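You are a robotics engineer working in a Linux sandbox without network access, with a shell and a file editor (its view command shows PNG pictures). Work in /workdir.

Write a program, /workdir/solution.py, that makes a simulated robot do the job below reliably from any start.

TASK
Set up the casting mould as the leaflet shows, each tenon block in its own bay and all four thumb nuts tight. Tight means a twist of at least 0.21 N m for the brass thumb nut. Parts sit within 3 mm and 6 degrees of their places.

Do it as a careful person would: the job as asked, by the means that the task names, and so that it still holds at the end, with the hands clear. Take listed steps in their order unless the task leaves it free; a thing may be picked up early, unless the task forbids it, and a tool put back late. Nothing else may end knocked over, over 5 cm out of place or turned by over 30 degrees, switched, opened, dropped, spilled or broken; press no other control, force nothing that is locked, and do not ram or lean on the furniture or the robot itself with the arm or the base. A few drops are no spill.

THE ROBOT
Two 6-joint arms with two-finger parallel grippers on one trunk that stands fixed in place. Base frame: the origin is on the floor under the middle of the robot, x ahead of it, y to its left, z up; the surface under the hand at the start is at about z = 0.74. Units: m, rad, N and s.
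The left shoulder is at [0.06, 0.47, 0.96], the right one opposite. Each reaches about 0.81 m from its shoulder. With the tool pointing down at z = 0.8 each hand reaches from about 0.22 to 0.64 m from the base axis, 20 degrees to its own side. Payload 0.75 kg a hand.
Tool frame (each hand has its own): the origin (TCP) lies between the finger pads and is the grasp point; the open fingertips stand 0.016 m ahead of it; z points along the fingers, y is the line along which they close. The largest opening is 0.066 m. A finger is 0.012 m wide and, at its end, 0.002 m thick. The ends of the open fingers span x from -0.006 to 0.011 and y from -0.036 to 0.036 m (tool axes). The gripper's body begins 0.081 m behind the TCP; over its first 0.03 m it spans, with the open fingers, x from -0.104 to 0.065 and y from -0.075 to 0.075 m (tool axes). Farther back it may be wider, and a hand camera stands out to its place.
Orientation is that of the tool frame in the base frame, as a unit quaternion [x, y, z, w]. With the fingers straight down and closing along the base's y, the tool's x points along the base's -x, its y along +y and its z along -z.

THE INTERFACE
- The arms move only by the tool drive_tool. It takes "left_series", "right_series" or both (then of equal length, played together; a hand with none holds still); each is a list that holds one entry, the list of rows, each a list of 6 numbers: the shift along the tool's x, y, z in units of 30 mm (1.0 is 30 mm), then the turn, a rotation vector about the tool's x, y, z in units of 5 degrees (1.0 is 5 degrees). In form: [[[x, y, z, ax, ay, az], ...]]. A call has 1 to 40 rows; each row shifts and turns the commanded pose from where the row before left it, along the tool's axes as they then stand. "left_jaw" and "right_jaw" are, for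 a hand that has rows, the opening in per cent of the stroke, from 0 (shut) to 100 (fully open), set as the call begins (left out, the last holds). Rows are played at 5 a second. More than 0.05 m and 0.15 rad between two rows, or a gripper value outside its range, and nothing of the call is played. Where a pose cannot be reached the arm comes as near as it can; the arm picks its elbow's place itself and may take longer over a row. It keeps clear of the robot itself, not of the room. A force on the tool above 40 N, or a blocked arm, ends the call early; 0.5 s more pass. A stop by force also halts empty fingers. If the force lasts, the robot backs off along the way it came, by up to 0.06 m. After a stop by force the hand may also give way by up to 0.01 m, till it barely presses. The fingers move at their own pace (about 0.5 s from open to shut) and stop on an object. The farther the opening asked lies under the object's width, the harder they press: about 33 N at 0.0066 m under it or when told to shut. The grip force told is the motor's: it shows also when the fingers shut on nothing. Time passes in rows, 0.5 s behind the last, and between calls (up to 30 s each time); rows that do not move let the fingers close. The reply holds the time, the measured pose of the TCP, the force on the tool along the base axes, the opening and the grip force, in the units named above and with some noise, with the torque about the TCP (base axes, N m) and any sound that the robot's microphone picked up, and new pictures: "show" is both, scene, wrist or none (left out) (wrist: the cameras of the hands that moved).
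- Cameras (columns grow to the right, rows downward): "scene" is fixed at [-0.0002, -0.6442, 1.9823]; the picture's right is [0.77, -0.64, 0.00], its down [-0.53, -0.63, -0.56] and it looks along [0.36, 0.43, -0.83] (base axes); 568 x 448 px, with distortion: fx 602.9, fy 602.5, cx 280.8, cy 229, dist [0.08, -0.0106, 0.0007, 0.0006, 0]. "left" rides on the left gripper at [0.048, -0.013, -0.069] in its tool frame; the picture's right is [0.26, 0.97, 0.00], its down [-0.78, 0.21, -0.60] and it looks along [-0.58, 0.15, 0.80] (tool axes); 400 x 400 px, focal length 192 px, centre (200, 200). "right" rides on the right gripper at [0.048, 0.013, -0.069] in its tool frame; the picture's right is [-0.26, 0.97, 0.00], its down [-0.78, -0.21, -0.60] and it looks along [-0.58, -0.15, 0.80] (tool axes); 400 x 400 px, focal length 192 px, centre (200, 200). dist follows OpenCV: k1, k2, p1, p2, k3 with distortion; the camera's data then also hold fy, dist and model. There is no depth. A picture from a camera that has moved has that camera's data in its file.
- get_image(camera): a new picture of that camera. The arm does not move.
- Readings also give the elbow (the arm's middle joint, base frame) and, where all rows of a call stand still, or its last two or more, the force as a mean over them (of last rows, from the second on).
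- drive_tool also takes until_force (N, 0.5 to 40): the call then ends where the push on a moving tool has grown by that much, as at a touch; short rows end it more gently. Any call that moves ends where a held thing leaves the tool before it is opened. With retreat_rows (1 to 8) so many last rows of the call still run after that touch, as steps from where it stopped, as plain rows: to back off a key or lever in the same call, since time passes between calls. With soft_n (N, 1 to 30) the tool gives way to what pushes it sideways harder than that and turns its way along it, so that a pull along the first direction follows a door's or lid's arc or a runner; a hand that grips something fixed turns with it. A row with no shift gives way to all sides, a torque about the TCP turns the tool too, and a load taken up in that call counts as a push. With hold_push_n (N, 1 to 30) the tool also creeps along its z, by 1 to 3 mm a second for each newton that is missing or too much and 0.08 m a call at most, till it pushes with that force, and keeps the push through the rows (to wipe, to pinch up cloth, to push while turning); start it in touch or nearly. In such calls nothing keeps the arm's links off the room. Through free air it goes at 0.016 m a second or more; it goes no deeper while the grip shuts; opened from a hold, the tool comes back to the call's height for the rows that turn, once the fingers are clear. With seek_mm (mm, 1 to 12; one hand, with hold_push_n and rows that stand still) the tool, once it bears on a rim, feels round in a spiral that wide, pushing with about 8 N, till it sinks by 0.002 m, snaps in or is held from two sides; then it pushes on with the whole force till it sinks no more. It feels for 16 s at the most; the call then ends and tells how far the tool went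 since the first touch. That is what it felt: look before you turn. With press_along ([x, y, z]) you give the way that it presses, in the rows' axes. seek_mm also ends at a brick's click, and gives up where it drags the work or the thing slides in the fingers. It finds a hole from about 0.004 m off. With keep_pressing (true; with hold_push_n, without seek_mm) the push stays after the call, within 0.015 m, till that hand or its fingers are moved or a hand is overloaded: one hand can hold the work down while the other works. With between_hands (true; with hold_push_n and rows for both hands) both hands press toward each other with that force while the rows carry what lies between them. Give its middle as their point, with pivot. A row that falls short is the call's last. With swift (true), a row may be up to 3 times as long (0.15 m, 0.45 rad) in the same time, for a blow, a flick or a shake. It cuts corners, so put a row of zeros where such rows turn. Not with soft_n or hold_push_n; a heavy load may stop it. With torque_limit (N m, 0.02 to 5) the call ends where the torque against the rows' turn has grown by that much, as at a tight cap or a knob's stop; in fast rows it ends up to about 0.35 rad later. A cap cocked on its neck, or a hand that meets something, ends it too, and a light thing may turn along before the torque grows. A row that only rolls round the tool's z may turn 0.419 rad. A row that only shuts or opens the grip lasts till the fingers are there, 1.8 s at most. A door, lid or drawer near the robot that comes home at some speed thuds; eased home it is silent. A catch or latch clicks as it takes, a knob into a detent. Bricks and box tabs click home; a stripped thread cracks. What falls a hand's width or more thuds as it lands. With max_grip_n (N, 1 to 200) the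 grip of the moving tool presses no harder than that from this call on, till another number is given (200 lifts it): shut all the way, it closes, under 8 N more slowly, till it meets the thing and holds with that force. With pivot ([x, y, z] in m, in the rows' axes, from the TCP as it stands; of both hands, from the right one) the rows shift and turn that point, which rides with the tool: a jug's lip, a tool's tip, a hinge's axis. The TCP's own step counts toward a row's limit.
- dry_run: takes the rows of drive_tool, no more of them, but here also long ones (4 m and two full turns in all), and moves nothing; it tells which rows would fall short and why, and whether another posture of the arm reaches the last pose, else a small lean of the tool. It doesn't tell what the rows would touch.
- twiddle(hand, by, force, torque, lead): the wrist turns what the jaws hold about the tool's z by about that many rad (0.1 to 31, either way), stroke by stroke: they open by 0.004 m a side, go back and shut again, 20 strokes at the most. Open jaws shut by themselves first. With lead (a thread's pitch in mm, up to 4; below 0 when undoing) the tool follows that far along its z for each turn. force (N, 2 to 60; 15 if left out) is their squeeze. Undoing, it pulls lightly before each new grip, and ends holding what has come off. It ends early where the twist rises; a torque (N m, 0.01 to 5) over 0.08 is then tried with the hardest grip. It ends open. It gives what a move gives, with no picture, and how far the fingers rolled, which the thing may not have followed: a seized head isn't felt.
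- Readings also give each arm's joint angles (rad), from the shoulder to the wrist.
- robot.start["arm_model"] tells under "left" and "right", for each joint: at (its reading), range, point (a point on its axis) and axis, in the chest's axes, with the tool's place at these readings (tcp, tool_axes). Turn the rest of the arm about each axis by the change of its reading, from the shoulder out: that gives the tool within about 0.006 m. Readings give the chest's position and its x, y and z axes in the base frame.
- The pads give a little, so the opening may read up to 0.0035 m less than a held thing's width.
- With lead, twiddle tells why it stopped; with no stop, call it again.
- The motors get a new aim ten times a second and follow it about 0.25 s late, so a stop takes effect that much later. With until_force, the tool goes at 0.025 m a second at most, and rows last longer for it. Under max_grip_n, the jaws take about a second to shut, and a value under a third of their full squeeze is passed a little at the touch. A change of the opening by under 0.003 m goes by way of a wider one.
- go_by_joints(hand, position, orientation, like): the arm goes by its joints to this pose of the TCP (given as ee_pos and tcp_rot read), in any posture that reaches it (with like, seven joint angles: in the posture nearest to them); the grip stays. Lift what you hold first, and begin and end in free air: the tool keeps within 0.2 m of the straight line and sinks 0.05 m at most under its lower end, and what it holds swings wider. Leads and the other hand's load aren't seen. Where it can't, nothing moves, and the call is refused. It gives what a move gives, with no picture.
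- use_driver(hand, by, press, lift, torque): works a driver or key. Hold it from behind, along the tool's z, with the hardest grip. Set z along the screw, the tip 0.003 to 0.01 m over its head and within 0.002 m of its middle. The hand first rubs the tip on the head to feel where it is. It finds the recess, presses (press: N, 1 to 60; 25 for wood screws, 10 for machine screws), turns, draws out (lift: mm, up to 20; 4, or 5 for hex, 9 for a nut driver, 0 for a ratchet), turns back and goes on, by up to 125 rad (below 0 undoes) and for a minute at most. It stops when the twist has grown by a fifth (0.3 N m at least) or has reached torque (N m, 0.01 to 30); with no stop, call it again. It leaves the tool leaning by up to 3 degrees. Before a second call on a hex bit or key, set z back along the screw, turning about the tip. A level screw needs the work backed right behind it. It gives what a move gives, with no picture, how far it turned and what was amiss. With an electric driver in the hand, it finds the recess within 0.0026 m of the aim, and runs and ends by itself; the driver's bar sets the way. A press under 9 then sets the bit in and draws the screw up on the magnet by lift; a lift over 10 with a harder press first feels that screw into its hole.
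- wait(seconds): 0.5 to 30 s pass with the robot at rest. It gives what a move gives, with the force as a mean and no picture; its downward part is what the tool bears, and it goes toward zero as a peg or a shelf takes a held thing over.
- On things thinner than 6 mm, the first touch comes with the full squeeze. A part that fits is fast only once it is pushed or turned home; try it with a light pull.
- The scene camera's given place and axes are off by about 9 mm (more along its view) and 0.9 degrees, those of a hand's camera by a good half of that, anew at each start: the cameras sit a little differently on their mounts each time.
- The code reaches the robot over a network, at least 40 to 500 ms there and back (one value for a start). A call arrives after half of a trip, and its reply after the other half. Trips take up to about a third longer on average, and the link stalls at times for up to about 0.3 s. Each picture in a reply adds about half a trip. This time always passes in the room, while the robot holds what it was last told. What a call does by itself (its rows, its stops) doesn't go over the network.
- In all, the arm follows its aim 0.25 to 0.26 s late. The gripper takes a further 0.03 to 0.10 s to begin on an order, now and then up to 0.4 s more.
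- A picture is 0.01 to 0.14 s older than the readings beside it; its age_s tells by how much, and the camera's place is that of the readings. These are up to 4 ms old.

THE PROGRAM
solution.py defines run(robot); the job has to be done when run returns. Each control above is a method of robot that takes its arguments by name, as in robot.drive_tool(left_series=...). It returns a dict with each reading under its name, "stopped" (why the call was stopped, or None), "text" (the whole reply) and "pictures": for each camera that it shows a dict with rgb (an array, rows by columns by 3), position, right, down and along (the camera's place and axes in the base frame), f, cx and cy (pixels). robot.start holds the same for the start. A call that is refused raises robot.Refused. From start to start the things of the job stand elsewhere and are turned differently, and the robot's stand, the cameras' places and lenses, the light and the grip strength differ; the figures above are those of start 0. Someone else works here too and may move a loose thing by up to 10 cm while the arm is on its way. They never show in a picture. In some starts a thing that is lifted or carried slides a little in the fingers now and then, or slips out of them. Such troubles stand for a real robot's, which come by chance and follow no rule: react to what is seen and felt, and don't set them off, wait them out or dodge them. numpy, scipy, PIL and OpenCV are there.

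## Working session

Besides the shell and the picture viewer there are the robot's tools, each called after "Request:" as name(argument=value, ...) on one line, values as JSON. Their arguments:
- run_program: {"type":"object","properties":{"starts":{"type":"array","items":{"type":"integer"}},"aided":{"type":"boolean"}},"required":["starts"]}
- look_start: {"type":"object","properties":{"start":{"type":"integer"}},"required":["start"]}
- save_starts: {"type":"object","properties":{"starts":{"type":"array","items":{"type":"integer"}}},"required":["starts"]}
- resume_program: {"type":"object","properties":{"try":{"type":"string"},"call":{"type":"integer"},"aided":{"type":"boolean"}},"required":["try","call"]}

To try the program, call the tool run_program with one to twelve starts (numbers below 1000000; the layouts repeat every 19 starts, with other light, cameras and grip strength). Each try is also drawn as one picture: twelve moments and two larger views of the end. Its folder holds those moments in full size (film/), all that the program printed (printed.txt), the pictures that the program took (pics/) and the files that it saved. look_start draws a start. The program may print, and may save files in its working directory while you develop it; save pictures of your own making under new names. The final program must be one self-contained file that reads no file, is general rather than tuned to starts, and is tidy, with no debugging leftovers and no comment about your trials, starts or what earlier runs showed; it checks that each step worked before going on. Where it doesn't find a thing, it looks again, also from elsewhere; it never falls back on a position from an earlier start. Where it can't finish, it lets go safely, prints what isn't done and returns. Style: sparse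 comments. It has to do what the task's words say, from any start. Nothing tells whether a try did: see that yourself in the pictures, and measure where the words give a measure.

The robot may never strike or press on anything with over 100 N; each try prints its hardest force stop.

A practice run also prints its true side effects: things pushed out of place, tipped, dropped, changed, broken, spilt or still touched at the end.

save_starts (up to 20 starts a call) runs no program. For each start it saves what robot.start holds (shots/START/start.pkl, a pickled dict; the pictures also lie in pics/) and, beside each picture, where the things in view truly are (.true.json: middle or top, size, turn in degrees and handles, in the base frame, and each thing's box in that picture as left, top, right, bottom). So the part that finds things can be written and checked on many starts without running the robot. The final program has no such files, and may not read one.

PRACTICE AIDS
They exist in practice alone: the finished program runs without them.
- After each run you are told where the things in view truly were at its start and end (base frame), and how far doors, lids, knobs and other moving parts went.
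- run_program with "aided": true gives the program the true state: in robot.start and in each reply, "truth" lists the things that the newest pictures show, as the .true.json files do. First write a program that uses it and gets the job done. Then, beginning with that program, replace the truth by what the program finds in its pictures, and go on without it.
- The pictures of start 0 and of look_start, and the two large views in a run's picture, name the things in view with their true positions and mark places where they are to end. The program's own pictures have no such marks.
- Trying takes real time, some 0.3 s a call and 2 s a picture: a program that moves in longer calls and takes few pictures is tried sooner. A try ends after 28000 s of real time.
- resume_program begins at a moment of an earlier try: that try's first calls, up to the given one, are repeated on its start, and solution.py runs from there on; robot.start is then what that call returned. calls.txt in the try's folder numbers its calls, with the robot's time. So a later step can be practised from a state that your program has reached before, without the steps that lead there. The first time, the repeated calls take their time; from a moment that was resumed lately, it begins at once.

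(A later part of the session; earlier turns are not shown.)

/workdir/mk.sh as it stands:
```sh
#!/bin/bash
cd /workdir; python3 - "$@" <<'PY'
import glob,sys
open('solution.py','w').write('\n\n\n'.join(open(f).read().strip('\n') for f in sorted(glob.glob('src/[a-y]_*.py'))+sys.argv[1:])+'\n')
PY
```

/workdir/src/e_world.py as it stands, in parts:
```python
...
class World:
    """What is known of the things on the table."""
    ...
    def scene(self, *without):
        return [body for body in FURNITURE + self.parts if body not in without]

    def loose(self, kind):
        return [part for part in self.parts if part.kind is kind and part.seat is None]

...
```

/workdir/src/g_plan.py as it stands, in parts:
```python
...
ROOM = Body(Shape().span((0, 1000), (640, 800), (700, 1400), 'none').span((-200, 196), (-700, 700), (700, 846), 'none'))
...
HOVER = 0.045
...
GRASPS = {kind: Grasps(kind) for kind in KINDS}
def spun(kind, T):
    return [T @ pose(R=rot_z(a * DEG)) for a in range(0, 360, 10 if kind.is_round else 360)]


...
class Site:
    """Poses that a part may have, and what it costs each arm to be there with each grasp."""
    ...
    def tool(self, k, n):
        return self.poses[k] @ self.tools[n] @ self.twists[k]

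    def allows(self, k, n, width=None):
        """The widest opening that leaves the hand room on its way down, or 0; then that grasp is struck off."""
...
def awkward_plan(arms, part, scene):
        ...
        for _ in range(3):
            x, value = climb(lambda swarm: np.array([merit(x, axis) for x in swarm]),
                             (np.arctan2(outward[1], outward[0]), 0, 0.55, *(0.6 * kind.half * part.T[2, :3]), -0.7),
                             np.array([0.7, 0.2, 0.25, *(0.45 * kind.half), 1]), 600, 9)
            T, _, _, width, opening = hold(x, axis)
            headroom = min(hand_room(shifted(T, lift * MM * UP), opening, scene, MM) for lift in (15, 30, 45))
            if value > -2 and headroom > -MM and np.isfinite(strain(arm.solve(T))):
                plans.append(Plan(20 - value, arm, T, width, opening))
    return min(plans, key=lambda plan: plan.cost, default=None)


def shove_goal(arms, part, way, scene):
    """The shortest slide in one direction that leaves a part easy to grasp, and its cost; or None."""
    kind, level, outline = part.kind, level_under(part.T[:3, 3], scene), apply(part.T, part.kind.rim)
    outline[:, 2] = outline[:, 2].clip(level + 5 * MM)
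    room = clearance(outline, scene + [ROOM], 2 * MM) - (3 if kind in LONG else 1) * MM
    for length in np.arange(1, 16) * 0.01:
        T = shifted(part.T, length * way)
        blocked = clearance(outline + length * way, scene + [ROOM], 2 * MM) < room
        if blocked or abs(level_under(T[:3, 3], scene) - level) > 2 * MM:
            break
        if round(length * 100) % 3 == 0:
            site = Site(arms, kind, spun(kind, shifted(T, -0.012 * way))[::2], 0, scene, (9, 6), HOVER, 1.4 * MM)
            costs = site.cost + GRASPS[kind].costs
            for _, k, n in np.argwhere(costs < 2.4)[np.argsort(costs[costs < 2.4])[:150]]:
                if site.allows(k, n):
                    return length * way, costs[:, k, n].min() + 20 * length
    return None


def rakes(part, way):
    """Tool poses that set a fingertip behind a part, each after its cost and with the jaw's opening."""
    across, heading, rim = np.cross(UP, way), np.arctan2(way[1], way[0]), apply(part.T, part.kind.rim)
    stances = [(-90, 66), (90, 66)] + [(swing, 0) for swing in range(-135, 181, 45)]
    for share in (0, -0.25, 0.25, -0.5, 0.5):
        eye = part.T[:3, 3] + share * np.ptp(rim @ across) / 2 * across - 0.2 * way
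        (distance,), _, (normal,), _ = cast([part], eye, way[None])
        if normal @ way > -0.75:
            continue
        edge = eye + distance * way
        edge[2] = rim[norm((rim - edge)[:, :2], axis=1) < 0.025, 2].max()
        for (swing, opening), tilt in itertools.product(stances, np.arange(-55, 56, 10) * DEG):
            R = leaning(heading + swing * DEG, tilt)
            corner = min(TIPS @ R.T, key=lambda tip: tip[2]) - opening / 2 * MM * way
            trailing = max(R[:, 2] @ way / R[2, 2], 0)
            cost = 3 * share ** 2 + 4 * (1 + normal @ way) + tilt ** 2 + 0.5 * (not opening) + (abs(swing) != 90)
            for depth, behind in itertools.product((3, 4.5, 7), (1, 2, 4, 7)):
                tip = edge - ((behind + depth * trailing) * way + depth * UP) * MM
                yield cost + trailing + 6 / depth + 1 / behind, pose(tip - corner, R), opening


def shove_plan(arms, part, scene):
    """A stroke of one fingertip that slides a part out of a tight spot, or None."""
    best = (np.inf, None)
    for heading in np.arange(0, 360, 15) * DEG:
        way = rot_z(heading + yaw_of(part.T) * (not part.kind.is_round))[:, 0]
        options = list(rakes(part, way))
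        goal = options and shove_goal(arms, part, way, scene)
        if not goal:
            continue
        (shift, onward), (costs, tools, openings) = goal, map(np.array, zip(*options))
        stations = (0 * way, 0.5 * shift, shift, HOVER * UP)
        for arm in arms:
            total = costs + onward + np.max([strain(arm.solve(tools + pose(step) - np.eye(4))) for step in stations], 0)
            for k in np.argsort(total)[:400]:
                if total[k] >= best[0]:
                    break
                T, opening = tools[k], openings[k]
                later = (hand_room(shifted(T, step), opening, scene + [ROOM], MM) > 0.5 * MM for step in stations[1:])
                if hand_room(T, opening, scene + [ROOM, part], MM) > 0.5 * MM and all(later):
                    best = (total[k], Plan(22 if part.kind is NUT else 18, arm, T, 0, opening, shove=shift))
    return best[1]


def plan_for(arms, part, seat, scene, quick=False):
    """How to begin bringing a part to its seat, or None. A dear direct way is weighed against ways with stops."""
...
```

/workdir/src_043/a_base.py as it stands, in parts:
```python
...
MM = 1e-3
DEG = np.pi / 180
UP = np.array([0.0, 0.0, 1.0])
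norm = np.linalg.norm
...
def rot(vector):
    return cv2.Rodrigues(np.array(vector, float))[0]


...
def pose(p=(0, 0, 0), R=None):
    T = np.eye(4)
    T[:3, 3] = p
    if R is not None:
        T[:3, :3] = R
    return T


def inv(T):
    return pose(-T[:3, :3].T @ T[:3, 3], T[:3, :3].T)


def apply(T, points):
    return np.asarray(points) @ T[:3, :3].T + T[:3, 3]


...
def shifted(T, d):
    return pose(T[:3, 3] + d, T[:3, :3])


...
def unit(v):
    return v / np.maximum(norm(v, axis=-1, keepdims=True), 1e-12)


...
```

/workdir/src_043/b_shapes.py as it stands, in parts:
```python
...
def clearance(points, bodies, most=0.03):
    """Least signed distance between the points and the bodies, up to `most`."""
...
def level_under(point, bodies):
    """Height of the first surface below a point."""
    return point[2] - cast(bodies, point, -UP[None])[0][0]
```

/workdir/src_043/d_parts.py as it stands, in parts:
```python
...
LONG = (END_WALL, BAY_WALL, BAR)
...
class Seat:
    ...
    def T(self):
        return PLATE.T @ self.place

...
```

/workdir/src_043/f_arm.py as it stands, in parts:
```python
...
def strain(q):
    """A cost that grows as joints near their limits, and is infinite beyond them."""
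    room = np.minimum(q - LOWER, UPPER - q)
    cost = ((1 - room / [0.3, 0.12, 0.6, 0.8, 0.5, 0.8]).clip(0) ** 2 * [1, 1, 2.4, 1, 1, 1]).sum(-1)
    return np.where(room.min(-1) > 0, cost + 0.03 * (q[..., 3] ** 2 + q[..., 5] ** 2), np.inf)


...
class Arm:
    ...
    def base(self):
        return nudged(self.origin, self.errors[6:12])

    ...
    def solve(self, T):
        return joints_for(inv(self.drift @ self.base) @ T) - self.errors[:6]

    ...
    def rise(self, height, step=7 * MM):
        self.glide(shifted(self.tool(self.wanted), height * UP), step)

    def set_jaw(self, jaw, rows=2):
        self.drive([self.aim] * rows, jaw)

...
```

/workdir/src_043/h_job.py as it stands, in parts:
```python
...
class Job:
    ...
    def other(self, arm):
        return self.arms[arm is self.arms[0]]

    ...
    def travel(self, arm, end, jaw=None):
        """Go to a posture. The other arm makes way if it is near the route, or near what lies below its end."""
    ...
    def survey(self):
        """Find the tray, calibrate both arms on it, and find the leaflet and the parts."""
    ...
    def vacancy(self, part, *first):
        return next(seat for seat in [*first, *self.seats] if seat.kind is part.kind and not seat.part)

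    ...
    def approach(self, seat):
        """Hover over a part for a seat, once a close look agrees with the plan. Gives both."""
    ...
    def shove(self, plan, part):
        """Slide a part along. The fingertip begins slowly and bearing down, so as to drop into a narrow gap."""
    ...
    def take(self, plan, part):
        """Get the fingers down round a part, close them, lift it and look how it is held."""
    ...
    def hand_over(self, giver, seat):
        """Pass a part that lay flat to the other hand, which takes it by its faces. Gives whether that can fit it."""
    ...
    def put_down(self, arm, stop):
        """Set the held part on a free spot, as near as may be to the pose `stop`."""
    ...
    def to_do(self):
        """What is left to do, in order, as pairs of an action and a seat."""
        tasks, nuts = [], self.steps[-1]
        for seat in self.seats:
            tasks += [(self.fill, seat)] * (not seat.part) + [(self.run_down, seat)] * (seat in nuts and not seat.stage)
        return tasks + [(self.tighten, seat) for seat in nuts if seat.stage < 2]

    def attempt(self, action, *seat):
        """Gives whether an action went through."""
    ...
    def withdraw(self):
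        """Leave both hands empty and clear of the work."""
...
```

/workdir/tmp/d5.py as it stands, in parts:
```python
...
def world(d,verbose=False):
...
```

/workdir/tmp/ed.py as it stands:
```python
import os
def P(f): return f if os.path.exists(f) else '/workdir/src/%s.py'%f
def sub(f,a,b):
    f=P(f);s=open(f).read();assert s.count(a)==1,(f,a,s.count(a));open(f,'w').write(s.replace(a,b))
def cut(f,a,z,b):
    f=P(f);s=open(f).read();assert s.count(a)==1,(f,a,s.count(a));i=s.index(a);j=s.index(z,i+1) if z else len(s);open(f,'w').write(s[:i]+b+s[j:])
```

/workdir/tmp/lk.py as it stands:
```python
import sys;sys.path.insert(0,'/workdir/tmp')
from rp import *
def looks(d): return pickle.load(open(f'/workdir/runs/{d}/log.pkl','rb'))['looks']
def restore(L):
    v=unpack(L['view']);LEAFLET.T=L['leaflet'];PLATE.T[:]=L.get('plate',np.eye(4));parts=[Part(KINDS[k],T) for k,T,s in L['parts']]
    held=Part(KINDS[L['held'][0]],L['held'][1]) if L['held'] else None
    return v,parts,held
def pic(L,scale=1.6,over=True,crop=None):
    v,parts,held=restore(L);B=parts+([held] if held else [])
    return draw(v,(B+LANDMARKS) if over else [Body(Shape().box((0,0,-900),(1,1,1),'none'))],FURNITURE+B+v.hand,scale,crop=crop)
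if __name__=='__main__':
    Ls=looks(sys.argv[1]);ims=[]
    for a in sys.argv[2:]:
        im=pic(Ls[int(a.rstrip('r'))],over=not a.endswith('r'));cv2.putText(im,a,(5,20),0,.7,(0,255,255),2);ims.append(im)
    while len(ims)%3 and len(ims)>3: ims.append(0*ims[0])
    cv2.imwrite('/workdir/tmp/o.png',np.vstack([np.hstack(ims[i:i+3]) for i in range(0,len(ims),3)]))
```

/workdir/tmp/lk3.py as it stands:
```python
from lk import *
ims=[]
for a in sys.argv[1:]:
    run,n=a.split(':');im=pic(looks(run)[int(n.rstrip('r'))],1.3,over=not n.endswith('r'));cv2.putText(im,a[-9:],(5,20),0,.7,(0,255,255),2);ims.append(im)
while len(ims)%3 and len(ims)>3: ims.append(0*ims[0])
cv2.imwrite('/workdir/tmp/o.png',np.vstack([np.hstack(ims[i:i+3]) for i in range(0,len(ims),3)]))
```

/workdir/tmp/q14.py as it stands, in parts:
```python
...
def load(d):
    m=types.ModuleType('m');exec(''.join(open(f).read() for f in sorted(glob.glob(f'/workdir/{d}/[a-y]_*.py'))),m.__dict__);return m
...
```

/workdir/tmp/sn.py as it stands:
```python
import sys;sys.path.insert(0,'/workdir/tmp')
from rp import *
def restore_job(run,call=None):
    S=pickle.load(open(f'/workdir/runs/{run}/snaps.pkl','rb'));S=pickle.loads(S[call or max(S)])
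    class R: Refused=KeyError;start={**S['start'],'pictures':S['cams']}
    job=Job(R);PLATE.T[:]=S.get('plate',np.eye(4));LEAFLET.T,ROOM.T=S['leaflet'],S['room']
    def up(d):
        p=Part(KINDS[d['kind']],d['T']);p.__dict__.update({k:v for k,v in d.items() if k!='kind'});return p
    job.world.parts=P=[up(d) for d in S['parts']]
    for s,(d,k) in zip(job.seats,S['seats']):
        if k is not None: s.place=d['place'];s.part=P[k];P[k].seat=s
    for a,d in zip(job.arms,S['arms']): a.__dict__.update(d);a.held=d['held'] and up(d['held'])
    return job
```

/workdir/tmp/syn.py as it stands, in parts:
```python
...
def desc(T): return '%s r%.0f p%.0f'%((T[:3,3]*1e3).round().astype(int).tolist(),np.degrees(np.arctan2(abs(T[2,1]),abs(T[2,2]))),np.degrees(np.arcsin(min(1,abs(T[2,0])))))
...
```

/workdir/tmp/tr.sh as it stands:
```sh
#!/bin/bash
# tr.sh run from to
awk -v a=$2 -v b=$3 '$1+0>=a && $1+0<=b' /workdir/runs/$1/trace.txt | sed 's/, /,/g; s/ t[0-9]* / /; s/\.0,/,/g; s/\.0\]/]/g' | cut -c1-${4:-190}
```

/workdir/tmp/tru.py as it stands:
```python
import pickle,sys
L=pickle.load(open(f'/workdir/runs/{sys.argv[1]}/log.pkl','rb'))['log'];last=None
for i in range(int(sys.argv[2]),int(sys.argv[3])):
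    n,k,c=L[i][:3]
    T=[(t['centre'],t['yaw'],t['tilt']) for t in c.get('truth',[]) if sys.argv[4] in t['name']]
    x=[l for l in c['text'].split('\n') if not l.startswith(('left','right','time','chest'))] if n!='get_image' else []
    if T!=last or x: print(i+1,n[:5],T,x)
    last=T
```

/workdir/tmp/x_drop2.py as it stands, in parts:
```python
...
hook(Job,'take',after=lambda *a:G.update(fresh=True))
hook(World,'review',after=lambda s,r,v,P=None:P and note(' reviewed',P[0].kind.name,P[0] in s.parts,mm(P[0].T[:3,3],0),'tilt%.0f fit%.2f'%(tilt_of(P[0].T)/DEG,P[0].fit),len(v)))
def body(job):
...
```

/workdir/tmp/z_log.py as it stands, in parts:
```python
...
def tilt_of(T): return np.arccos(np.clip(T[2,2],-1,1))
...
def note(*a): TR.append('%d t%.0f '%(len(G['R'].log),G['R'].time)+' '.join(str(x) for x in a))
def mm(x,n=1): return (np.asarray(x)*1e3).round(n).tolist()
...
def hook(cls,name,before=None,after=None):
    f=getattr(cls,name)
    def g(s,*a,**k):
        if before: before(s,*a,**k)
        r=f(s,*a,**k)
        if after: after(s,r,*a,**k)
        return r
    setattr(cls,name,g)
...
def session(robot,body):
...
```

```bash
cd /workdir/tmp && export OPENBLAS_NUM_THREADS=1; python3 - <<'E'
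from ed import *
cut('g_plan','def shove_goal(','def rakes(','''def slides(part, way, scene):
    """The ever longer shifts, a centimetre apart, by which a part can slide in one direction."""
    level, outline = level_under(part.T[:3, 3], scene), apply(part.T, part.kind.rim)
    outline[:, 2] = outline[:, 2].clip(level + 5 * MM)
    room = clearance(outline, scene + [ROOM], 2 * MM) - (3 if part.kind in LONG else 1) * MM
    for shift in np.arange(1, 16)[:, None] * 0.01 * way:
        blocked = clearance(outline + shift, scene + [ROOM], 2 * MM) < room
        if blocked or abs(level_under(part.T[:3, 3] + shift, scene) - level) > 2 * MM:
            return
        yield shift


def freeing_slide(arms, part, shifts, scene):
    """The shortest of some shifts that leaves a part easy to grasp, and its cost; or None."""
    for shift in shifts[2::3]:
        poses = spun(part.kind, shifted(part.T, shift - 0.012 * unit(shift)))[::2]
        site = Site(arms, part.kind, poses, 0, scene, (9, 6), HOVER, 1.4 * MM)
        costs = site.cost + GRASPS[part.kind].costs
        for _, k, n in np.argwhere(costs < 2.4)[np.argsort(costs[costs < 2.4])[:150]]:
            if site.allows(k, n):
                return shift, costs[:, k, n].min() + 20 * norm(shift)
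    return None


def nearing_slide(arms, part, shifts, scene):
    """The one of some shifts that brings a part nearest to an arm, and its cost; or None if that gains little."""
    away = [min(norm(part.T[:3, 3] + shift - arm.base[:3, 3]) for arm in arms) for shift in [*shifts, 0]]
    return (shifts[np.argmin(away)], 100 * min(away)) if min(away) < away[-1] - 0.01 else None


''')
sub('g_plan','''def shove_plan(arms, part, scene):
    """A stroke of one fingertip that slides a part out of a tight spot, or None."""''','''def shove_plan(arms, part, scene, best_slide=freeing_slide):
    """A stroke of one fingertip that slides a part to a better place, or None."""''')
sub('g_plan','goal = options and shove_goal(arms, part, way, scene)','goal = options and best_slide(arms, part, list(slides(part, way, scene)), scene)')
sub('g_plan','''    return min(plans, key=lambda plan: plan.cost, default=None)


def meeting(''','''    return min(plans, key=lambda plan: plan.cost, default=None) or shove_plan(arms, part, scene, nearing_slide)


def meeting(''')
E
cat > q17.py <<'E'
from syn import *
for a in sys.argv[1:]:
    run,call=a.split(':');S=pickle.load(open(f'/workdir/runs/{run}/snaps.pkl','rb'));call=min(k for k in S if k>=int(call))
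    job=restore_job(run,call);seat=job.to_do()[0][1]
    part=job.world.loose(seat.kind)[0]
    for _ in range(5):
        t=time.time();p=plan_for(job.arms,part,seat,job.world.scene(part))
        print(a,part.kind.name,desc(part.T),'NONE' if p is None else 'c%.0f %s %s axis %s open %d'%(p.cost,p.arm.name,None if p.shove is None else (p.shove*1e3).round(),p.tool[:3,2].round(2),p.opening),'%.0fs'%(time.time()-t),flush=True)
        if p is None or p.shove is None: break
        part.T=shifted(part.T,p.shove)
E
cd ..; ./mk.sh; cd tmp; (timeout 200 python3 q17.py 043_start2090:195 > a.txt) & timeout 200 python3 q17.py 043_start2092:470 043_start2100:447; wait; cat a.txt; cat z_log.py | cut -c1-200; cat full.py
```

```text
043_start2092:470 end wall [132, 89, 18] r57 p2 c18 left [  1. 150.   0.] axis [ 0.42 -0.   -0.91] open 66 18s
043_start2092:470 end wall [134, 239, 18] r57 p2 c18 left [-74. 131.   0.] axis [ 0.37  0.21 -0.91] open 0 26s
043_start2092:470 end wall [60, 370, 18] r57 p2 c17 left None axis [-0.47  0.09 -0.88] open 58 25s
043_start2100:447 clamp bar [19, -121, 6] r2 p0 c18 right [-87. -23.   0.] axis [ 0.35  0.61 -0.71] open 0 13s
043_start2100:447 clamp bar [-68, -144, 6] r2 p0 c2 right None axis [ 0.64  0.02 -0.77] open 42 0s
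043_start2090:195 end wall [226, 322, -4] r90 p0 c18 left [-20. 149.   0.] axis [ 0.57  0.08 -0.82] open 66 11s
043_start2090:195 end wall [207, 470, -4] r90 p0 c17 left None axis [ 0.26  0.32 -0.91] open 65 14s

import pickle, time as _t, traceback, functools
np.set_printoptions(suppress=True,linewidth=200,precision=2)
def tilt_of(T): return np.arccos(np.clip(T[2,2],-1,1))
def wrap(a,period=2*np.pi): return (a+period/2)%period-period/2
class Tap:
    """dev only: logs every call"""
    def __init__(s,r): s.r=r;s.start=r.start;s.Refused=r.Refused;s.log=[];s.tag='';s.time=0
    def __getattr__(s,n):
        def f(**k):
            if s.time>G.get('cap',9e9): raise TimeoutError('cap')
            o=getattr(s.r,n)(**k);s.time=o.get('time') or s.time
            c=dict(o)
            if o.get('pictures'): c['pictures']={m:{a:b for a,b in p.items() if a!='rgb'} for m,p in o['pictures'].items()}
            s.log.append((n,k,c,s.tag,[(a.aim.copy(),a.errors.copy()) for a in s.__dict__.get('arms',[])]));return o
        return f
    def save(s,**extra): pickle.dump(dict(log=s.log,start=s.start,**extra),open('log.pkl','wb'))
def pack(v): return dict(png=cv2.imencode('.png',v.rgb.astype(np.uint8))[1],T=v.T,focus=v.focus,centre=v.centre,dist=v.dist,q=getattr(v,'q',None),opening=getattr(v,'opening',None),hand=[h.T for h in v
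TR=[];LOOKS=[];G={}
def note(*a): TR.append('%d t%.0f '%(len(G['R'].log),G['R'].time)+' '.join(str(x) for x in a))
def mm(x,n=1): return (np.asarray(x)*1e3).round(n).tolist()
def gp(A,B): g=gap(A,B);return '%s%s'%(mm(g[:3]),(g[3:]/DEG).round(1).tolist())
def hook(cls,name,before=None,after=None):
    f=getattr(cls,name)
    def g(s,*a,**k):
        if before: before(s,*a,**k)
        r=f(s,*a,**k)
        if after: after(s,r,*a,**k)
        return r
    setattr(cls,name,g)
def _look(job,V,*arms,**kw):
    arm=arms[0];h=arm.held;n=len(LOOKS)
    for v,a in zip(V,arms):
        v.other=job.other(a).opening;H=[b.held for b in job.arms if b.held]
        LOOKS.append(dict(call=len(G['R'].log),view=pack(v),arm=a.name,leaflet=LEAFLET.T,plate=PLATE.T.copy(),parts=[(KINDS.index(p.kind),p.T,p.seat is not None) for p in job.world.parts],held=(KINDS.
    dr=[norm(a.tool()[:3,3]-(inv(a.drift)@a.tool())[:3,3]) for a in arms]
    note(' look#%d'%n,'cam',np.round(G['cam'][-len(arms):],2).tolist(),'dr',mm(dr),'pl',mm(PLATE.T[:2,3])+[round(float(yaw_of(PLATE.T)/DEG),1)],*(('held'+G['J'],gp(G.get('grip',arm.grip),arm.grip),'at
hook(Job,'look',lambda j,a,*b,**kw:G.update(grip=a.grip),_look)
hook(Arm,'place_view',after=lambda s,r,*a:G.setdefault('cam',[]).append(r[1]))
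hook(Arm,'miss',after=lambda s,r,*a:G.setdefault('m',[]).append(float(round(r*1e3,1))))
hook(Arm,'land',lambda s,*a,**k:G.update(m=[]),lambda s,r,*a,**k:note(' land',G['m']))
hook(Job,'peck',after=lambda s,r,arm,seat,mouth,k:note('  peck',k%4,gp(mouth,arm.tool()@arm.grip)))
hook(Job,'slide_in',lambda s,arm,seat,*a:note('  sunk',mm(s.sunk(arm,seat))),lambda s,r,arm,seat,*a:r and note('  in',mm(s.sunk(arm,seat))))
hook(Job,'hang_in',lambda s,arm,seat,*a:note('  sunk',mm(s.sunk(arm,seat))),lambda s,r,arm,seat,g,mouth,*a:note('  in' if r else '  out',mm(s.sunk(arm,seat)),'y',mm(gap(mouth,arm.tool()@arm.grip)[1]),
hook(Job,'hand_over',lambda s,g,seat:note('HAND OVER',g.name),lambda s,r,g,seat:note(' handed',r,mm(apply(inv(s.other(g).grip),PINCH)),'w%.1f'%s.other(g).opening))
hook(Job,'follow_slots',after=lambda s,r,seat,v:note('  slots',mm(seat.T[:2,3]),'%.2f'%(yaw_of(seat.T)/DEG-90),[gp(e.T,e.part.T) for e in s.steps[1]]))
hook(Job,'check_seat',after=lambda s,r,seat,*a:(seat.part and (G.get('insp') or seat.kind is END_WALL and any(b.part for b in s.steps[2]))) or note(' SEATED' if seat.part else ' NOT SEATED',seat,G.pop
hook(Job,'search',lambda s,k,*a:note('search',k.name),lambda s,r,k,*a:note(' searched',[(mm(p.T[:3,3],0),round(tilt_of(p.T)/DEG),round(p.fit,2)) for p in s.world.loose(k)]))
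hook(World,'judge',after=lambda s,r,p,v,f,T:G.update(J='%s%s'%(np.round(f,2).tolist(),r.round(2).tolist())))
hook(Job,'recover',lambda s:note('recover'))
hook(Job,'watch',after=lambda s,r,arm,sights,*p:note(' watch',len(r),mm(r[-1].camera(r[-1].q)[0][:3,3],0)))
hook(Job,'fill',lambda s,seat:snap(s,str(seat)))
def _choose(j,r,seat):
    p,part=r;note('plan',part.kind.name,mm(part.T[:3,3],0),'tilt%.0f'%(tilt_of(part.T)/DEG),p.arm.name,'c%.1f'%p.cost,'lean%.0f'%np.degrees(np.arccos(min(1,-p.tool[2,2]))),mm(apply(inv(part.T)@p.tool,
hook(Job,'choose',after=_choose)
hook(World,'confirm',lambda s,p,v:G.update(T=p.T),lambda s,r,p,v:note(' confirm',r,'fit%.2f'%p.fit,gp(G['T'],p.kind.nearest(p.T,G['T']))))
hook(Job,'take',after=lambda s,r,plan,part:note(' taken',gp(inv(plan.tool)@G['pT'],plan.arm.grip)),before=lambda s,plan,part:G.update(pT=part.T))
hook(Job,'insert',lambda s,arm,seat:note('insert',seat))
hook(Job,'put_down',lambda s,*a:note('put down'))
_T0=Trouble.__init__
def _tr(s,*a): _T0(s,*a);note('TROUBLE',*[str(x).replace('stopped: stopped','stopped').replace('the force on the tool passed its limit at','FORCE')[:80] for x in a])
Trouble.__init__=_tr
SNAPS={};RESUME=None
def pk(p): return dict(kind=KINDS.index(p.kind),**{k:v for k,v in p.__dict__.items() if k not in('kind','shape','views','seat')})
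def snap(job,name=''):
    seats=[s for st in job.steps for s in st];P=job.world.parts
    SNAPS[len(G['R'].log)]=pickle.dumps(dict(name=name,plate=PLATE.T.copy(),leaflet=LEAFLET.T,room=ROOM.T,parts=[pk(p) for p in P],seats=[({k:v for k,v in s.__dict__.items() if k not in('kind','part')
        arms=[{**{k:v for k,v in a.__dict__.items() if k not in('robot','held','reply','other','view')},'held':a.held and pk(a.held)} for a in job.arms],start={k:v for k,v in G['R'].start.items() if k
    note('SNAP',name)
def up(d):
    p=Part(KINDS[d['kind']],d['T']);p.__dict__.update({k:v for k,v in d.items() if k!='kind'});return p
def unsnap(job,S):
    PLATE.T[:]=S.get('plate',np.eye(4));LEAFLET.T,ROOM.T=S['leaflet'],S['room'];job.world.parts=P=[up(d) for d in S['parts']]
    for s,(d,k) in zip([s for st in job.steps for s in st],S['seats']):
        s.__dict__.update({a:b for a,b in d.items() if a not in('entry',) and (k is not None or s.kind is not NUT)})
        if k is not None: s.part=P[k];P[k].seat=s
    for a,d in zip(job.arms,S['arms']): a.__dict__.update(d);a.held=d['held'] and up(d['held']);a.unanchored=np.inf
def session(robot,body):
    R=Tap(robot);G['R']=R
    if RESUME:
        S=pickle.loads(RESUME);R.start={**S['start'],'pictures':S['cams']}
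    job=Job(R);R.arms=job.arms;t=_t.process_time()
    if RESUME: unsnap(job,S)
    import builtins;globals()['print']=lambda *a,**k:None if k else note('PRINT',*a)
    try: body(job)
    except Exception as e: note(traceback.format_exc()[-900:]);builtins.print('EXC',repr(e))
    builtins.print('seated',sum(s.part is not None for st in job.steps for s in st),'stages',[s.stage for s in job.steps[-1]],'troubles',sum('TROUBLE' in l for l in TR),'cpu %.0f'%(_t.process_time()-t
    R.save(looks=LOOKS,views=[pack(v) for v in G.get('V',[])]);open('trace.txt','w').write('\n'.join(TR)+'\n');pickle.dump(SNAPS,open('snaps.pkl','wb'))
hook(Job,'survey',after=lambda j,V:(G.update(V=V),note('survey',[len(a.fixes) for a in j.arms],[len(j.world.loose(k)) for k in KINDS])))

def _tw(a,r):
    x=a.reply;n=a.name;G['tw']='tw%.2f Mz%.2f F%s w%.1f g%.0f'%(r,x[n+'_torque'][2],np.round(x[n+'_wrist_force']).astype(int).tolist(),a.opening,x[n+'_grip_force']);G['tp']=apply(a.tool(),PINCH)
    G['tw']+=' '.join(l for l in x['text'].split('\n') if not l.startswith(('left','right','time','chest')))
hook(Arm,'twist',after=_tw)
def _turn(j,r,st,att,jaw,**k):
    spot=st.seat.T[:3,3]+4*MM*UP;note('  turn',len(att)-1,jaw,G['tw'],'end',mm(G['tp']-spot),'back',mm(apply(st.arm.tool(),PINCH)-spot))
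hook(Job,'sweep',after=_turn)
hook(Job,'straddle',after=lambda j,r,st,a:note('  straddled veer',mm(st.veer),'idle %.2f'%st.idle))
hook(Job,'gauge',after=lambda j,r,a,s:note('  gap',mm(r,2),mm(s.part.T[:2,3]-s.T[:2,3])))
hook(Stroke,'__init__',after=lambda s,r,*a:note('NUT',s.arm.name[0].upper(),'/%.0f'%np.degrees(np.arccos(min(1,-s.long[0][2,2]))),'arc%.0f'%((len(s.long)-1)*7.5)))
hook(Job,'run_down',lambda s,seat:snap(s,'run '+str(seat)))
hook(Job,'tighten',lambda s,seat:snap(s,'tighten '+str(seat)),lambda s,r,seat:note('NUT twist %.2f'%seat.twist,[x.stage for x in s.steps[-1]]))
hook(Job,'inspect',lambda s:G.update(insp=1),lambda s,r:G.update(insp=0))
hook(World,'check_slots',after=lambda s,r,w,v:r and note('  FLIPPED',mm(w.T[:3,3],0),'yaw%.0f'%(yaw_of(w.T)/DEG),'tilt%.0f'%(tilt_of(w.T)/DEG),len(v)))
G['cap']=4300
def body(job):
    if not RESUME: job.survey()
    job.assemble()
    snap(job,'end')
    job.withdraw(); job.report()
def run(robot): session(robot,body)
```

```bash
cd /workdir/tmp && export OPENBLAS_NUM_THREADS=1; python3 - <<'E'
from ed import *
sub('g_plan','''    for shift in np.arange(1, 16)[:, None] * 0.01 * way:
        blocked = clearance(outline + shift, scene + [ROOM], 2 * MM) < room
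''','''    trail = np.vstack([outline - back * MM * way for back in (0, 3.3, 6.7)])
    for shift in np.arange(1, 16)[:, None] * 0.01 * way:
        blocked = clearance(trail + shift, scene + [ROOM], 2 * MM) < room
''')
E
cat > x_case.py <<'E'
G['cap']=900
hook(World,'review',after=lambda s,r,v,P=None:P and note(' reviewed',P[0].kind.name,P[0] in s.parts,mm(P[0].T[:3,3],0),'tilt%.0f fit%.2f'%(tilt_of(P[0].T)/DEG,P[0].fit),len(v)))
_loose=World.loose
World.loose=lambda s,k:[p for p in _loose(s,k) if not (G.get('only') and p in G['only'])]
def case(job,seat,goal,pick=None):
    G['only']=[p for p in job.world.loose(seat.kind) if pick and p is not pick]
    plan,part=job.approach(seat);job.take(plan,part);arm=plan.arm
    if goal is not None:
        T=arm.tool()@arm.grip;T=shifted(T,np.array(goal)*MM-T[:3,3])
        for a in range(0,40,4):
            out=unit((T[:3,3]-arm.base[:3,3])*[1,1,0]);q=arm.solve(pose(T[:3,3],rot(np.cross(out,UP)*a*DEG)@T[:3,:3])@inv(arm.grip))
            if np.isfinite(strain(q)): break
        job.travel(arm,q)
    else: arm.rise(0.018)
    note('DROP',part.kind.name,mm((arm.tool()@arm.grip)[:3,3],0));arm.set_jaw(min(66,arm.width+12),2);arm.set_jaw(0,2)
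    G['only']=None;G['only']=job.world.loose(seat.kind);job.mishap=arm.tool()[:3,3];job.attempt(job.recover)
    def step():
        plan,part=job.approach(seat)
        if plan.shove is not None: return job.shove(plan,part)
        job.take(plan,part);arm=plan.arm
        if abs(arm.grip[1,2])>0.7: job.hand_over(arm,job.vacancy(part,seat));arm=job.other(arm)
        job.put_down(arm,None);G['ok']=part.kind is seat.kind
    G['ok']=False;bad=0
    for k in range(7):
        if not job.attempt(step):
            bad+=1
            if bad>2: break
            job.attempt(job.recover)
        if G['ok']: break
    note('RESULT',seat.kind.name,G['ok']);G['only']=None
def body(job):
    job.survey()
    far=[p for p in job.world.loose(END_WALL) if p.T[0,3]>0.17]
    y=(inv(job.arms[0].origin)@np.eye(4))[1,3]+.47
    if far: case(job,job.steps[1][0],None,far[0])
    elif y>0.1: case(job,job.steps[1][0],(130,85,75))
    else: case(job,job.steps[3][0],(19,-121,45))
    job.withdraw()
def run(robot): session(robot,body)
E
cd ..; ./mk.sh; cd tmp; timeout 200 python3 q17.py 043_start2100:447; cd ..; ./mk.sh tmp/z_log.py tmp/x_case.py
```

```text
043_start2100:447 clamp bar [19, -121, 6] r2 p0 c18 right [-140.   -0.    0.] axis [ 0.4   0.41 -0.82] open 0 17s
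043_start2100:447 clamp bar [-121, -121, 6] r2 p0 c1 left None axis [ 0.5   0.03 -0.87] open 42 0s
```

Request:
run_program(starts=[2109,2111,2119,2112], aided=true)

```text
start 2109: the program ran to its end; ended at 462 s after 173 calls; force stops 0; side effects: none; picture: runs/044_start2109/film.png
truly, at the start (base frame, m): red tenon block middle [0.364, -0.402, 0.756], turned -94.0 degrees; green tenon block middle [0.306, -0.285, 0.756], turned -5.0 degrees; blue tenon block middle [0.551, -0.379, 0.762], turned -38.0 degrees; yellow end wall middle [0.691, 0.346, 0.763], turned -97.0 degrees; yellow end wall middle [0.628, 0.277, 0.775], turned -90.0 degrees; white bay wall middle [0.397, 0.277, 0.773], turned -90.0 degrees; white bay wall middle [0.442, 0.277, 0.773], turned -90.0 degrees; white bay wall middle [0.487, 0.277, 0.773], turned -90.0 degrees; white bay wall middle [0.532, 0.277, 0.773], turned -90.0 degrees; aluminium clamp bar middle [0.51, -0.127, 0.768], turned -90.0 degrees; aluminium clamp bar middle [0.51, -0.183, 0.768], turned -90.0 degrees; thick red washer middle [0.54, -0.438, 0.744], turned -108.0 degrees; thick red washer middle [0.581, -0.305, 0.756], turned -110.0 degrees; thick red washer middle [0.729, -0.251, 0.744], turned -62.0 degrees; thick red washer middle [0.754, -0.343, 0.744], turned -60.0 degrees; brass thumb nut middle [0.686, -0.32, 0.748], turned -171.0 degrees
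truly, at the end (base frame, m): red tenon block middle [0.364, -0.402, 0.756], turned -94.0 degrees; green tenon block middle [0.306, -0.285, 0.756], turned -5.0 degrees; blue tenon block middle [0.551, -0.379, 0.762], turned -38.0 degrees; yellow end wall middle [0.693, 0.276, 0.748], turned -87.0 degrees; yellow end wall middle [0.628, 0.277, 0.775], turned -90.0 degrees; white bay wall middle [0.397, 0.277, 0.773], turned -90.0 degrees; white bay wall middle [0.442, 0.277, 0.773], turned -90.0 degrees; white bay wall middle [0.487, 0.277, 0.773], turned -90.0 degrees; white bay wall middle [0.532, 0.277, 0.773], turned -90.0 degrees; aluminium clamp bar middle [0.51, -0.127, 0.768], turned -90.0 degrees; aluminium clamp bar middle [0.51, -0.183, 0.768], turned -90.0 degrees; thick red washer middle [0.54, -0.438, 0.744], turned -108.0 degrees; thick red washer middle [0.581, -0.305, 0.756], turned -110.0 degrees; thick red washer middle [0.729, -0.251, 0.744], turned -62.0 degrees; thick red washer middle [0.754, -0.343, 0.744], turned -60.0 degrees; brass thumb nut middle [0.686, -0.32, 0.748], turned -171.0 degrees
seated 0 stages [0, 0, 0, 0] troubles 3 cpu 189

start 2111: the program ran to its end; ended at 189 s after 88 calls; force stops 0; side effects: none; picture: runs/044_start2111/film.png
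truly, at the start (base frame, m): red tenon block middle [0.401, -0.195, 0.768], turned 93.0 degrees; green tenon block middle [0.46, -0.172, 0.768], turned -60.0 degrees; blue tenon block middle [0.701, -0.173, 0.756], turned -110.0 degrees; yellow end wall middle [0.581, 0.377, 0.775], turned -90.0 degrees; yellow end wall middle [0.629, 0.462, 0.775], turned -91.0 degrees; white bay wall middle [0.397, 0.377, 0.773], turned -90.0 degrees; white bay wall middle [0.442, 0.377, 0.773], turned -90.0 degrees; white bay wall middle [0.487, 0.377, 0.773], turned -90.0 degrees; white bay wall middle [0.532, 0.377, 0.773], turned -90.0 degrees; aluminium clamp bar middle [0.51, -0.027, 0.768], turned -90.0 degrees; aluminium clamp bar middle [0.562, -0.277, 0.746], turned 88.0 degrees; thick red washer middle [0.327, -0.14, 0.744], turned 8.0 degrees; thick red washer middle [0.539, -0.065, 0.756], turned -102.0 degrees; thick red washer middle [0.417, -0.097, 0.756], turned -11.0 degrees; thick red washer middle [0.564, -0.188, 0.756], turned -40.0 degrees; brass thumb nut middle [0.359, -0.024, 0.751], turned 128.0 degrees
truly, at the end (base frame, m): red tenon block middle [0.401, -0.195, 0.768], turned 93.0 degrees; green tenon block middle [0.46, -0.172, 0.768], turned -60.0 degrees; blue tenon block middle [0.701, -0.173, 0.756], turned -110.0 degrees; yellow end wall middle [0.27, 0.161, 0.763], turned 120.0 degrees; yellow end wall middle [0.629, 0.462, 0.775], turned -91.0 degrees; white bay wall middle [0.397, 0.377, 0.773], turned -90.0 degrees; white bay wall middle [0.442, 0.377, 0.773], turned -90.0 degrees; white bay wall middle [0.487, 0.377, 0.773], turned -90.0 degrees; white bay wall middle [0.532, 0.377, 0.773], turned -90.0 degrees; aluminium clamp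 bar middle [0.51, -0.027, 0.768], turned -90.0 degrees; aluminium clamp bar middle [0.562, -0.277, 0.746], turned 88.0 degrees; thick red washer middle [0.327, -0.14, 0.744], turned 8.0 degrees; thick red washer middle [0.539, -0.065, 0.756], turned -103.0 degrees; thick red washer middle [0.417, -0.097, 0.756], turned -11.0 degrees; thick red washer middle [0.564, -0.188, 0.756], turned -40.0 degrees; brass thumb nut middle [0.359, -0.024, 0.751], turned 128.0 degrees
seated 0 stages [0, 0, 0, 0] troubles 0 cpu 24

start 2119: the program ran to its end; ended at 256 s after 107 calls; force stops 0; side effects: none; picture: runs/044_start2119/film.png
truly, at the start (base frame, m): red tenon block middle [0.719, -0.271, 0.756], turned -163.0 degrees; green tenon block middle [0.378, -0.359, 0.756], turned 37.0 degrees; blue tenon block middle [0.319, -0.12, 0.756], turned 165.0 degrees; yellow end wall middle [0.581, 0.327, 0.775], turned -90.0 degrees; yellow end wall middle [0.628, 0.327, 0.775], turned -90.0 degrees; white bay wall middle [0.397, 0.327, 0.773], turned -90.0 degrees; white bay wall middle [0.442, 0.327, 0.773], turned -90.0 degrees; white bay wall middle [0.487, 0.327, 0.773], turned -90.0 degrees; white bay wall middle [0.532, 0.327, 0.773], turned -90.0 degrees; aluminium clamp bar middle [0.51, -0.077, 0.768], turned -90.0 degrees; aluminium clamp bar middle [0.51, -0.133, 0.768], turned -90.0 degrees; thick red washer middle [0.608, -0.4, 0.744], turned -130.0 degrees; thick red washer middle [0.578, -0.211, 0.756], turned 169.0 degrees; thick red washer middle [0.298, -0.27, 0.744], turned 107.0 degrees; thick red washer middle [0.251, -0.007, 0.744], turned 161.0 degrees; brass thumb nut middle [0.588, -0.323, 0.755], turned -179.0 degrees
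truly, at the end (base frame, m): red tenon block middle [0.719, -0.271, 0.756], turned -163.0 degrees; green tenon block middle [0.378, -0.359, 0.756], turned 37.0 degrees; blue tenon block middle [0.319, -0.12, 0.756], turned 165.0 degrees; yellow end wall middle [0.581, 0.327, 0.775], turned -90.0 degrees; yellow end wall middle [0.628, 0.327, 0.775], turned -90.0 degrees; white bay wall middle [0.397, 0.327, 0.773], turned -90.0 degrees; white bay wall middle [0.442, 0.327, 0.773], turned -90.0 degrees; white bay wall middle [0.487, 0.327, 0.773], turned -90.0 degrees; white bay wall middle [0.532, 0.327, 0.773], turned -90.0 degrees; aluminium clamp bar middle [0.31, 0.032, 0.746], turned 0.0 degrees; aluminium clamp bar middle [0.513, -0.049, 0.758], turned -90.0 degrees; thick red washer middle [0.608, -0.4, 0.744], turned -130.0 degrees; thick red washer middle [0.578, -0.211, 0.756], turned 169.0 degrees; thick red washer middle [0.298, -0.27, 0.744], turned 107.0 degrees; thick red washer middle [0.251, -0.007, 0.744], turned 161.0 degrees; brass thumb nut middle [0.588, -0.323, 0.755], turned -179.0 degrees
seated 0 stages [0, 0, 0, 0] troubles 0 cpu 74

start 2112: the program ran to its end; ended at 237 s after 100 calls; force stops 0; side effects: none; picture: runs/044_start2112/film.png
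truly, at the start (base frame, m): red tenon block middle [0.497, -0.4, 0.756], turned 165.0 degrees; green tenon block middle [0.31, -0.202, 0.756], turned -18.0 degrees; blue tenon block middle [0.349, -0.338, 0.762], turned 165.0 degrees; yellow end wall middle [0.581, 0.277, 0.775], turned -90.0 degrees; yellow end wall middle [0.628, 0.277, 0.775], turned -90.0 degrees; white bay wall middle [0.397, 0.277, 0.773], turned -90.0 degrees; white bay wall middle [0.442, 0.277, 0.773], turned -90.0 degrees; white bay wall middle [0.487, 0.277, 0.773], turned -90.0 degrees; white bay wall middle [0.532, 0.277, 0.773], turned -90.0 degrees; aluminium clamp bar middle [0.51, -0.127, 0.768], turned -90.0 degrees; aluminium clamp bar middle [0.51, -0.183, 0.768], turned -90.0 degrees; thick red washer middle [0.363, -0.153, 0.751], turned 21.0 degrees; thick red washer middle [0.412, -0.356, 0.756], turned -108.0 degrees; thick red washer middle [0.49, -0.325, 0.756], turned -70.0 degrees; thick red washer middle [0.337, -0.277, 0.744], turned -117.0 degrees; brass thumb nut middle [0.338, -0.055, 0.748], turned 172.0 degrees
truly, at the end (base frame, m): red tenon block middle [0.497, -0.4, 0.756], turned 165.0 degrees; green tenon block middle [0.31, -0.202, 0.756], turned -18.0 degrees; blue tenon block middle [0.348, -0.337, 0.762], turned 165.0 degrees; yellow end wall middle [0.581, 0.277, 0.775], turned -90.0 degrees; yellow end wall middle [0.628, 0.277, 0.775], turned -90.0 degrees; white bay wall middle [0.397, 0.277, 0.773], turned -90.0 degrees; white bay wall middle [0.442, 0.277, 0.773], turned -90.0 degrees; white bay wall middle [0.487, 0.277, 0.773], turned -90.0 degrees; white bay wall middle [0.532, 0.277, 0.773], turned -90.0 degrees; aluminium clamp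 bar middle [0.272, -0.022, 0.746], turned 151.0 degrees; aluminium clamp bar middle [0.51, -0.183, 0.768], turned -90.0 degrees; thick red washer middle [0.363, -0.153, 0.751], turned 21.0 degrees; thick red washer middle [0.412, -0.356, 0.756], turned -108.0 degrees; thick red washer middle [0.49, -0.325, 0.756], turned -70.0 degrees; thick red washer middle [0.337, -0.277, 0.744], turned -117.0 degrees; brass thumb nut middle [0.338, -0.055, 0.748], turned 172.0 degrees
seated 0 stages [0, 0, 0, 0] troubles 0 cpu 55
```

```bash
cd /workdir; for s in 2109 2111 2119 2112; do echo "== $s"; tmp/tr.sh 044_start$s 0 480 150 | grep -v "look#\|SNAP\|recover\|sunk\|peck" | tail -n +6 | head -42; done; python3 tmp/tru.py 044_start2109 50 173 "end wall" | grep -v "get_i" | sed 's/, (\[0.628, 0.277, 0.775\], -90.0, 0)//' | cut -c1-150 | head -30
```

```text
== 2109
42  taken [1.9,0.7,-2][-12.9,0.1,-0.1]
43 DROP end wall [197,324,70]
52   FLIPPED [235,315,-4] yaw79 tilt90 1
58  reviewed end wall True [235,313,-4] tilt90 fit0.61 5
64 plan end wall [235,313,-4] tilt90 left c18.0 lean45 [90,7,13] SHOVE[-31,-63,0] o0
66  confirm True fit0.61 [-0.1,0,-0.2][-0,0.1,0.1]
69  land [2.7,0.6]
82  reviewed end wall True [214,256,-4] tilt90 fit0.64 3
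82 TROUBLE no end wall is found within reach
89 plan end wall [214,256,-4] tilt90 left c18.0 lean45 [-53,11,-32] SHOVE[-20,-3,0] o0
91  confirm True fit0.49 [2.8,-0.7,2][0,0.1,0.1]
96  land [1.2,2.4,2.7,1.5]
102 plan end wall [197,252,-2] tilt90 left c18.0 lean25 [57,9,3] SHOVE[12,139,0] o66
105  confirm False fit0.00 [-40.7,-8.6,54.9][-63.3,-102.6,17.4]
105 search end wall
115  reviewed end wall True [182,258,11] tilt0 fit0.24 2
115  searched [([182,258,11],0,0.24)]
115 plan end wall [182,258,11] tilt0 left c6.2 lean31 [8,-0,15] stop
117  confirm True fit0.26 [12.6,17.7,-8.8][-2.5,-82.1,1.4]
117 plan end wall [195,275,2] tilt82 left c18.0 lean35 [-59,-12,0] SHOVE[0,150,0] o66
119   FLIPPED [199,261,-4] yaw-89 tilt86 3
119  confirm False fit0.00 [-39.5,-20.5,47.9][-9.2,56.6,-49]
119 search end wall
121  reviewed end wall True [161,256,40] tilt49 fit0.43 1
121  searched [([161,256,40],49,0.43)]
121 plan end wall [161,256,40] tilt49 left c16.6 lean51 [4,-6,-0] stop
123  confirm True fit0.38 [35.5,27,-25.5][-32.1,-23.9,-23]
123 plan end wall [197,283,15] tilt60 left c18.0 lean35 [-61,-17,-5] SHOVE[-4,150,0] o66
126  confirm False fit0.00 [-23.6,-25.2,42.3][1.6,68,-54.5]
126 TROUBLE the end wall is not where it seemed to be
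132 search end wall
134   FLIPPED [198,254,-5] yaw-88 tilt89 1
140  reviewed end wall True [198,254,-5] tilt90 fit0.62 5
140  searched [([198,254,-5],90,0.62)]
140 search bay wall
142  reviewed bay wall False [285,291,97] tilt18 fit0.08 3
144  reviewed bay wall False [320,288,94] tilt38 fit0.06 3
146  reviewed bay wall False [327,293,87] tilt11 fit0.06 3
148  reviewed bay wall False [337,393,77] tilt27 fit0.06 3
150  reviewed bay wall False [304,336,99] tilt38 fit0.06 3
153  reviewed bay wall True [432,412,9] tilt0 fit0.16 3
159  reviewed bay wall False [317,472,76] tilt12 fit0.07 5
== 2111
39 DROP end wall [129,84,71]
46   FLIPPED [135,81,23] yaw88 tilt0 1
55  reviewed end wall True [136,81,23] tilt0 fit0.50 5
61 plan end wall [136,81,23] tilt0 left c4.5 lean21 [8,0,15] stop
63  confirm True fit0.29 [-0.2,-0.2,0.8][0.1,0.1,0.2]
68  land [2.6,2.4,2.9,3.1]
76  taken [-0.3,-2.2,-0.7][6.6,-0.1,1.1]
76 put down
83  land [2.3,3.1]
87 RESULT end wall True
== 2119
41 DROP clamp bar [17,-122,42]
51 search clamp bar
61  reviewed clamp bar True [18,-121,6] tilt8 fit0.76 5
61  searched [([18,-121,6],8,0.76)]
67 plan clamp bar [18,-121,6] tilt8 right c18.0 lean35 [-117,-6,10] SHOVE[-140,0,0] o0
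69  confirm True fit0.70 [-1.3,-1,2.2][-8.4,0.1,-0.1]
69 plan clamp bar [17,-122,8] tilt0 right c18.0 lean35 [-120,-4,8] SHOVE[-120,1,0] o0
71  confirm False fit0.00 [74.1,-19,43.1][33.9,73.5,-12.2]
71 search clamp bar
82  reviewed clamp bar True [18,-121,6] tilt0 fit0.71 4
82  searched [([18,-121,6],0,0.71)]
82 plan clamp bar [15,-149,16] tilt0 right c2.3 lean10 [-15,0,3] stop
84  confirm True fit0.48 [-0.1,-0.1,-0][-0.1,-0,-0.1]
89  land [3.6,1.4,3,3.1]
97  taken [-0.6,-0,0.2][0,-0.2,0.3]
97 put down
101  land [3.8,3.1]
105 RESULT clamp bar True
== 2112
39 DROP clamp bar [16,-122,42]
58  reviewed clamp bar True [16,-121,4] tilt5 fit0.71 5
64 plan clamp bar [16,-121,4] tilt5 right c19.5 lean20 [-109,-0,7] stop
66  confirm True fit0.68 [0.3,-0.7,1.5][-5.4,0.3,0.1]
66 plan clamp bar [16,-121,6] tilt0 right c18.0 lean35 [-124,3,5] SHOVE[-120,-0,0] o0
68  confirm True fit0.68 [-0,-0.1,-0][-0,0,-0]
71  land [1.7,0.6]
77 plan clamp bar [-104,-122,6] tilt0 left c2.3 lean31 [30,-0,-0] direct
81  confirm True fit0.76 [-1.7,1.7,0.1][-0,0,-1.1]
86  land [2.4,3.3,2.4,2.3]
90  taken [0.6,-2.4,-3.7][5.9,0.1,-1.2]
90 put down
93  land [0.9]
97 RESULT clamp bar True
51 drive [([0.73, 0.335, 0.748], -101.0, 90)] []
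72 drive [([0.73, 0.334, 0.748], -101.0, 90)] []
73 drive [([0.729, 0.329, 0.748], -100.0, 90)] []
74 drive [([0.711, 0.279, 0.748], -96.0, 90)] []
75 drive [([0.709, 0.278, 0.748], -95.0, 90)] []
98 drive [([0.71, 0.278, 0.748], -95.0, 90)] []
99 drive [([0.705, 0.278, 0.748], -93.0, 90)] []
100 drive [([0.702, 0.278, 0.748], -92.0, 90)] []
101 drive [([0.695, 0.276, 0.748], -88.0, 90)] []
102 drive [([0.693, 0.276, 0.748], -87.0, 90)] []
```

```bash
cd /workdir; export OPENBLAS_NUM_THREADS=1; grep "look#" runs/044_start2119/trace.txt | awk '$1==71 || $1==69' | cut -c1-40;  grep "look#" runs/044_start2109/trace.txt | awk '$1==105||$1==117||$1==119||$1==123||$1==126||$1==115' | cut -c1-40; A=$(grep "look#" runs/044_start2119/trace.txt | awk '$1==71{sub("look#","",$3);print "044_start2119:"$3}'); B=$(grep "look#" runs/044_start2109/trace.txt | awk '$1==105||$1==117||$1==119||$1==126||$1==115{sub("look#","",$3);print "044_start2109:"$3}'); ./mk.sh; python3 tmp/lk3.py $A $B; tmp/tr.sh 044_start2109 159 200 150 | grep -v look#
```

```text
69 t149  look#10 cam [0.57] dr [0.2] pl 
71 t167  look#11 cam [0.56] dr [0.1] pl 
105 t252  look#16 cam [0.33] dr [0.6] pl
115 t274  look#21 cam [0.52] dr [0.3] pl
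117 t282  look#22 cam [0.59] dr [0.1] pl
119 t297  look#23 cam [0.34] dr [0.1] pl
123 t338  look#25 cam [0.5] dr [0.3] pl 
126 t357  look#26 cam [0.0] dr [0.0] pl 
159  reviewed bay wall False [317,472,76] tilt12 fit0.07 5
159  searched [([-98,256,21],0,0.56),([-53,255,21],0,0.54),([-8,256,21],0,0.61)]
171  reviewed end wall True [198,254,-5] tilt90 fit0.64 3
171 TROUBLE no end wall is found within reach
171 RESULT end wall False
```

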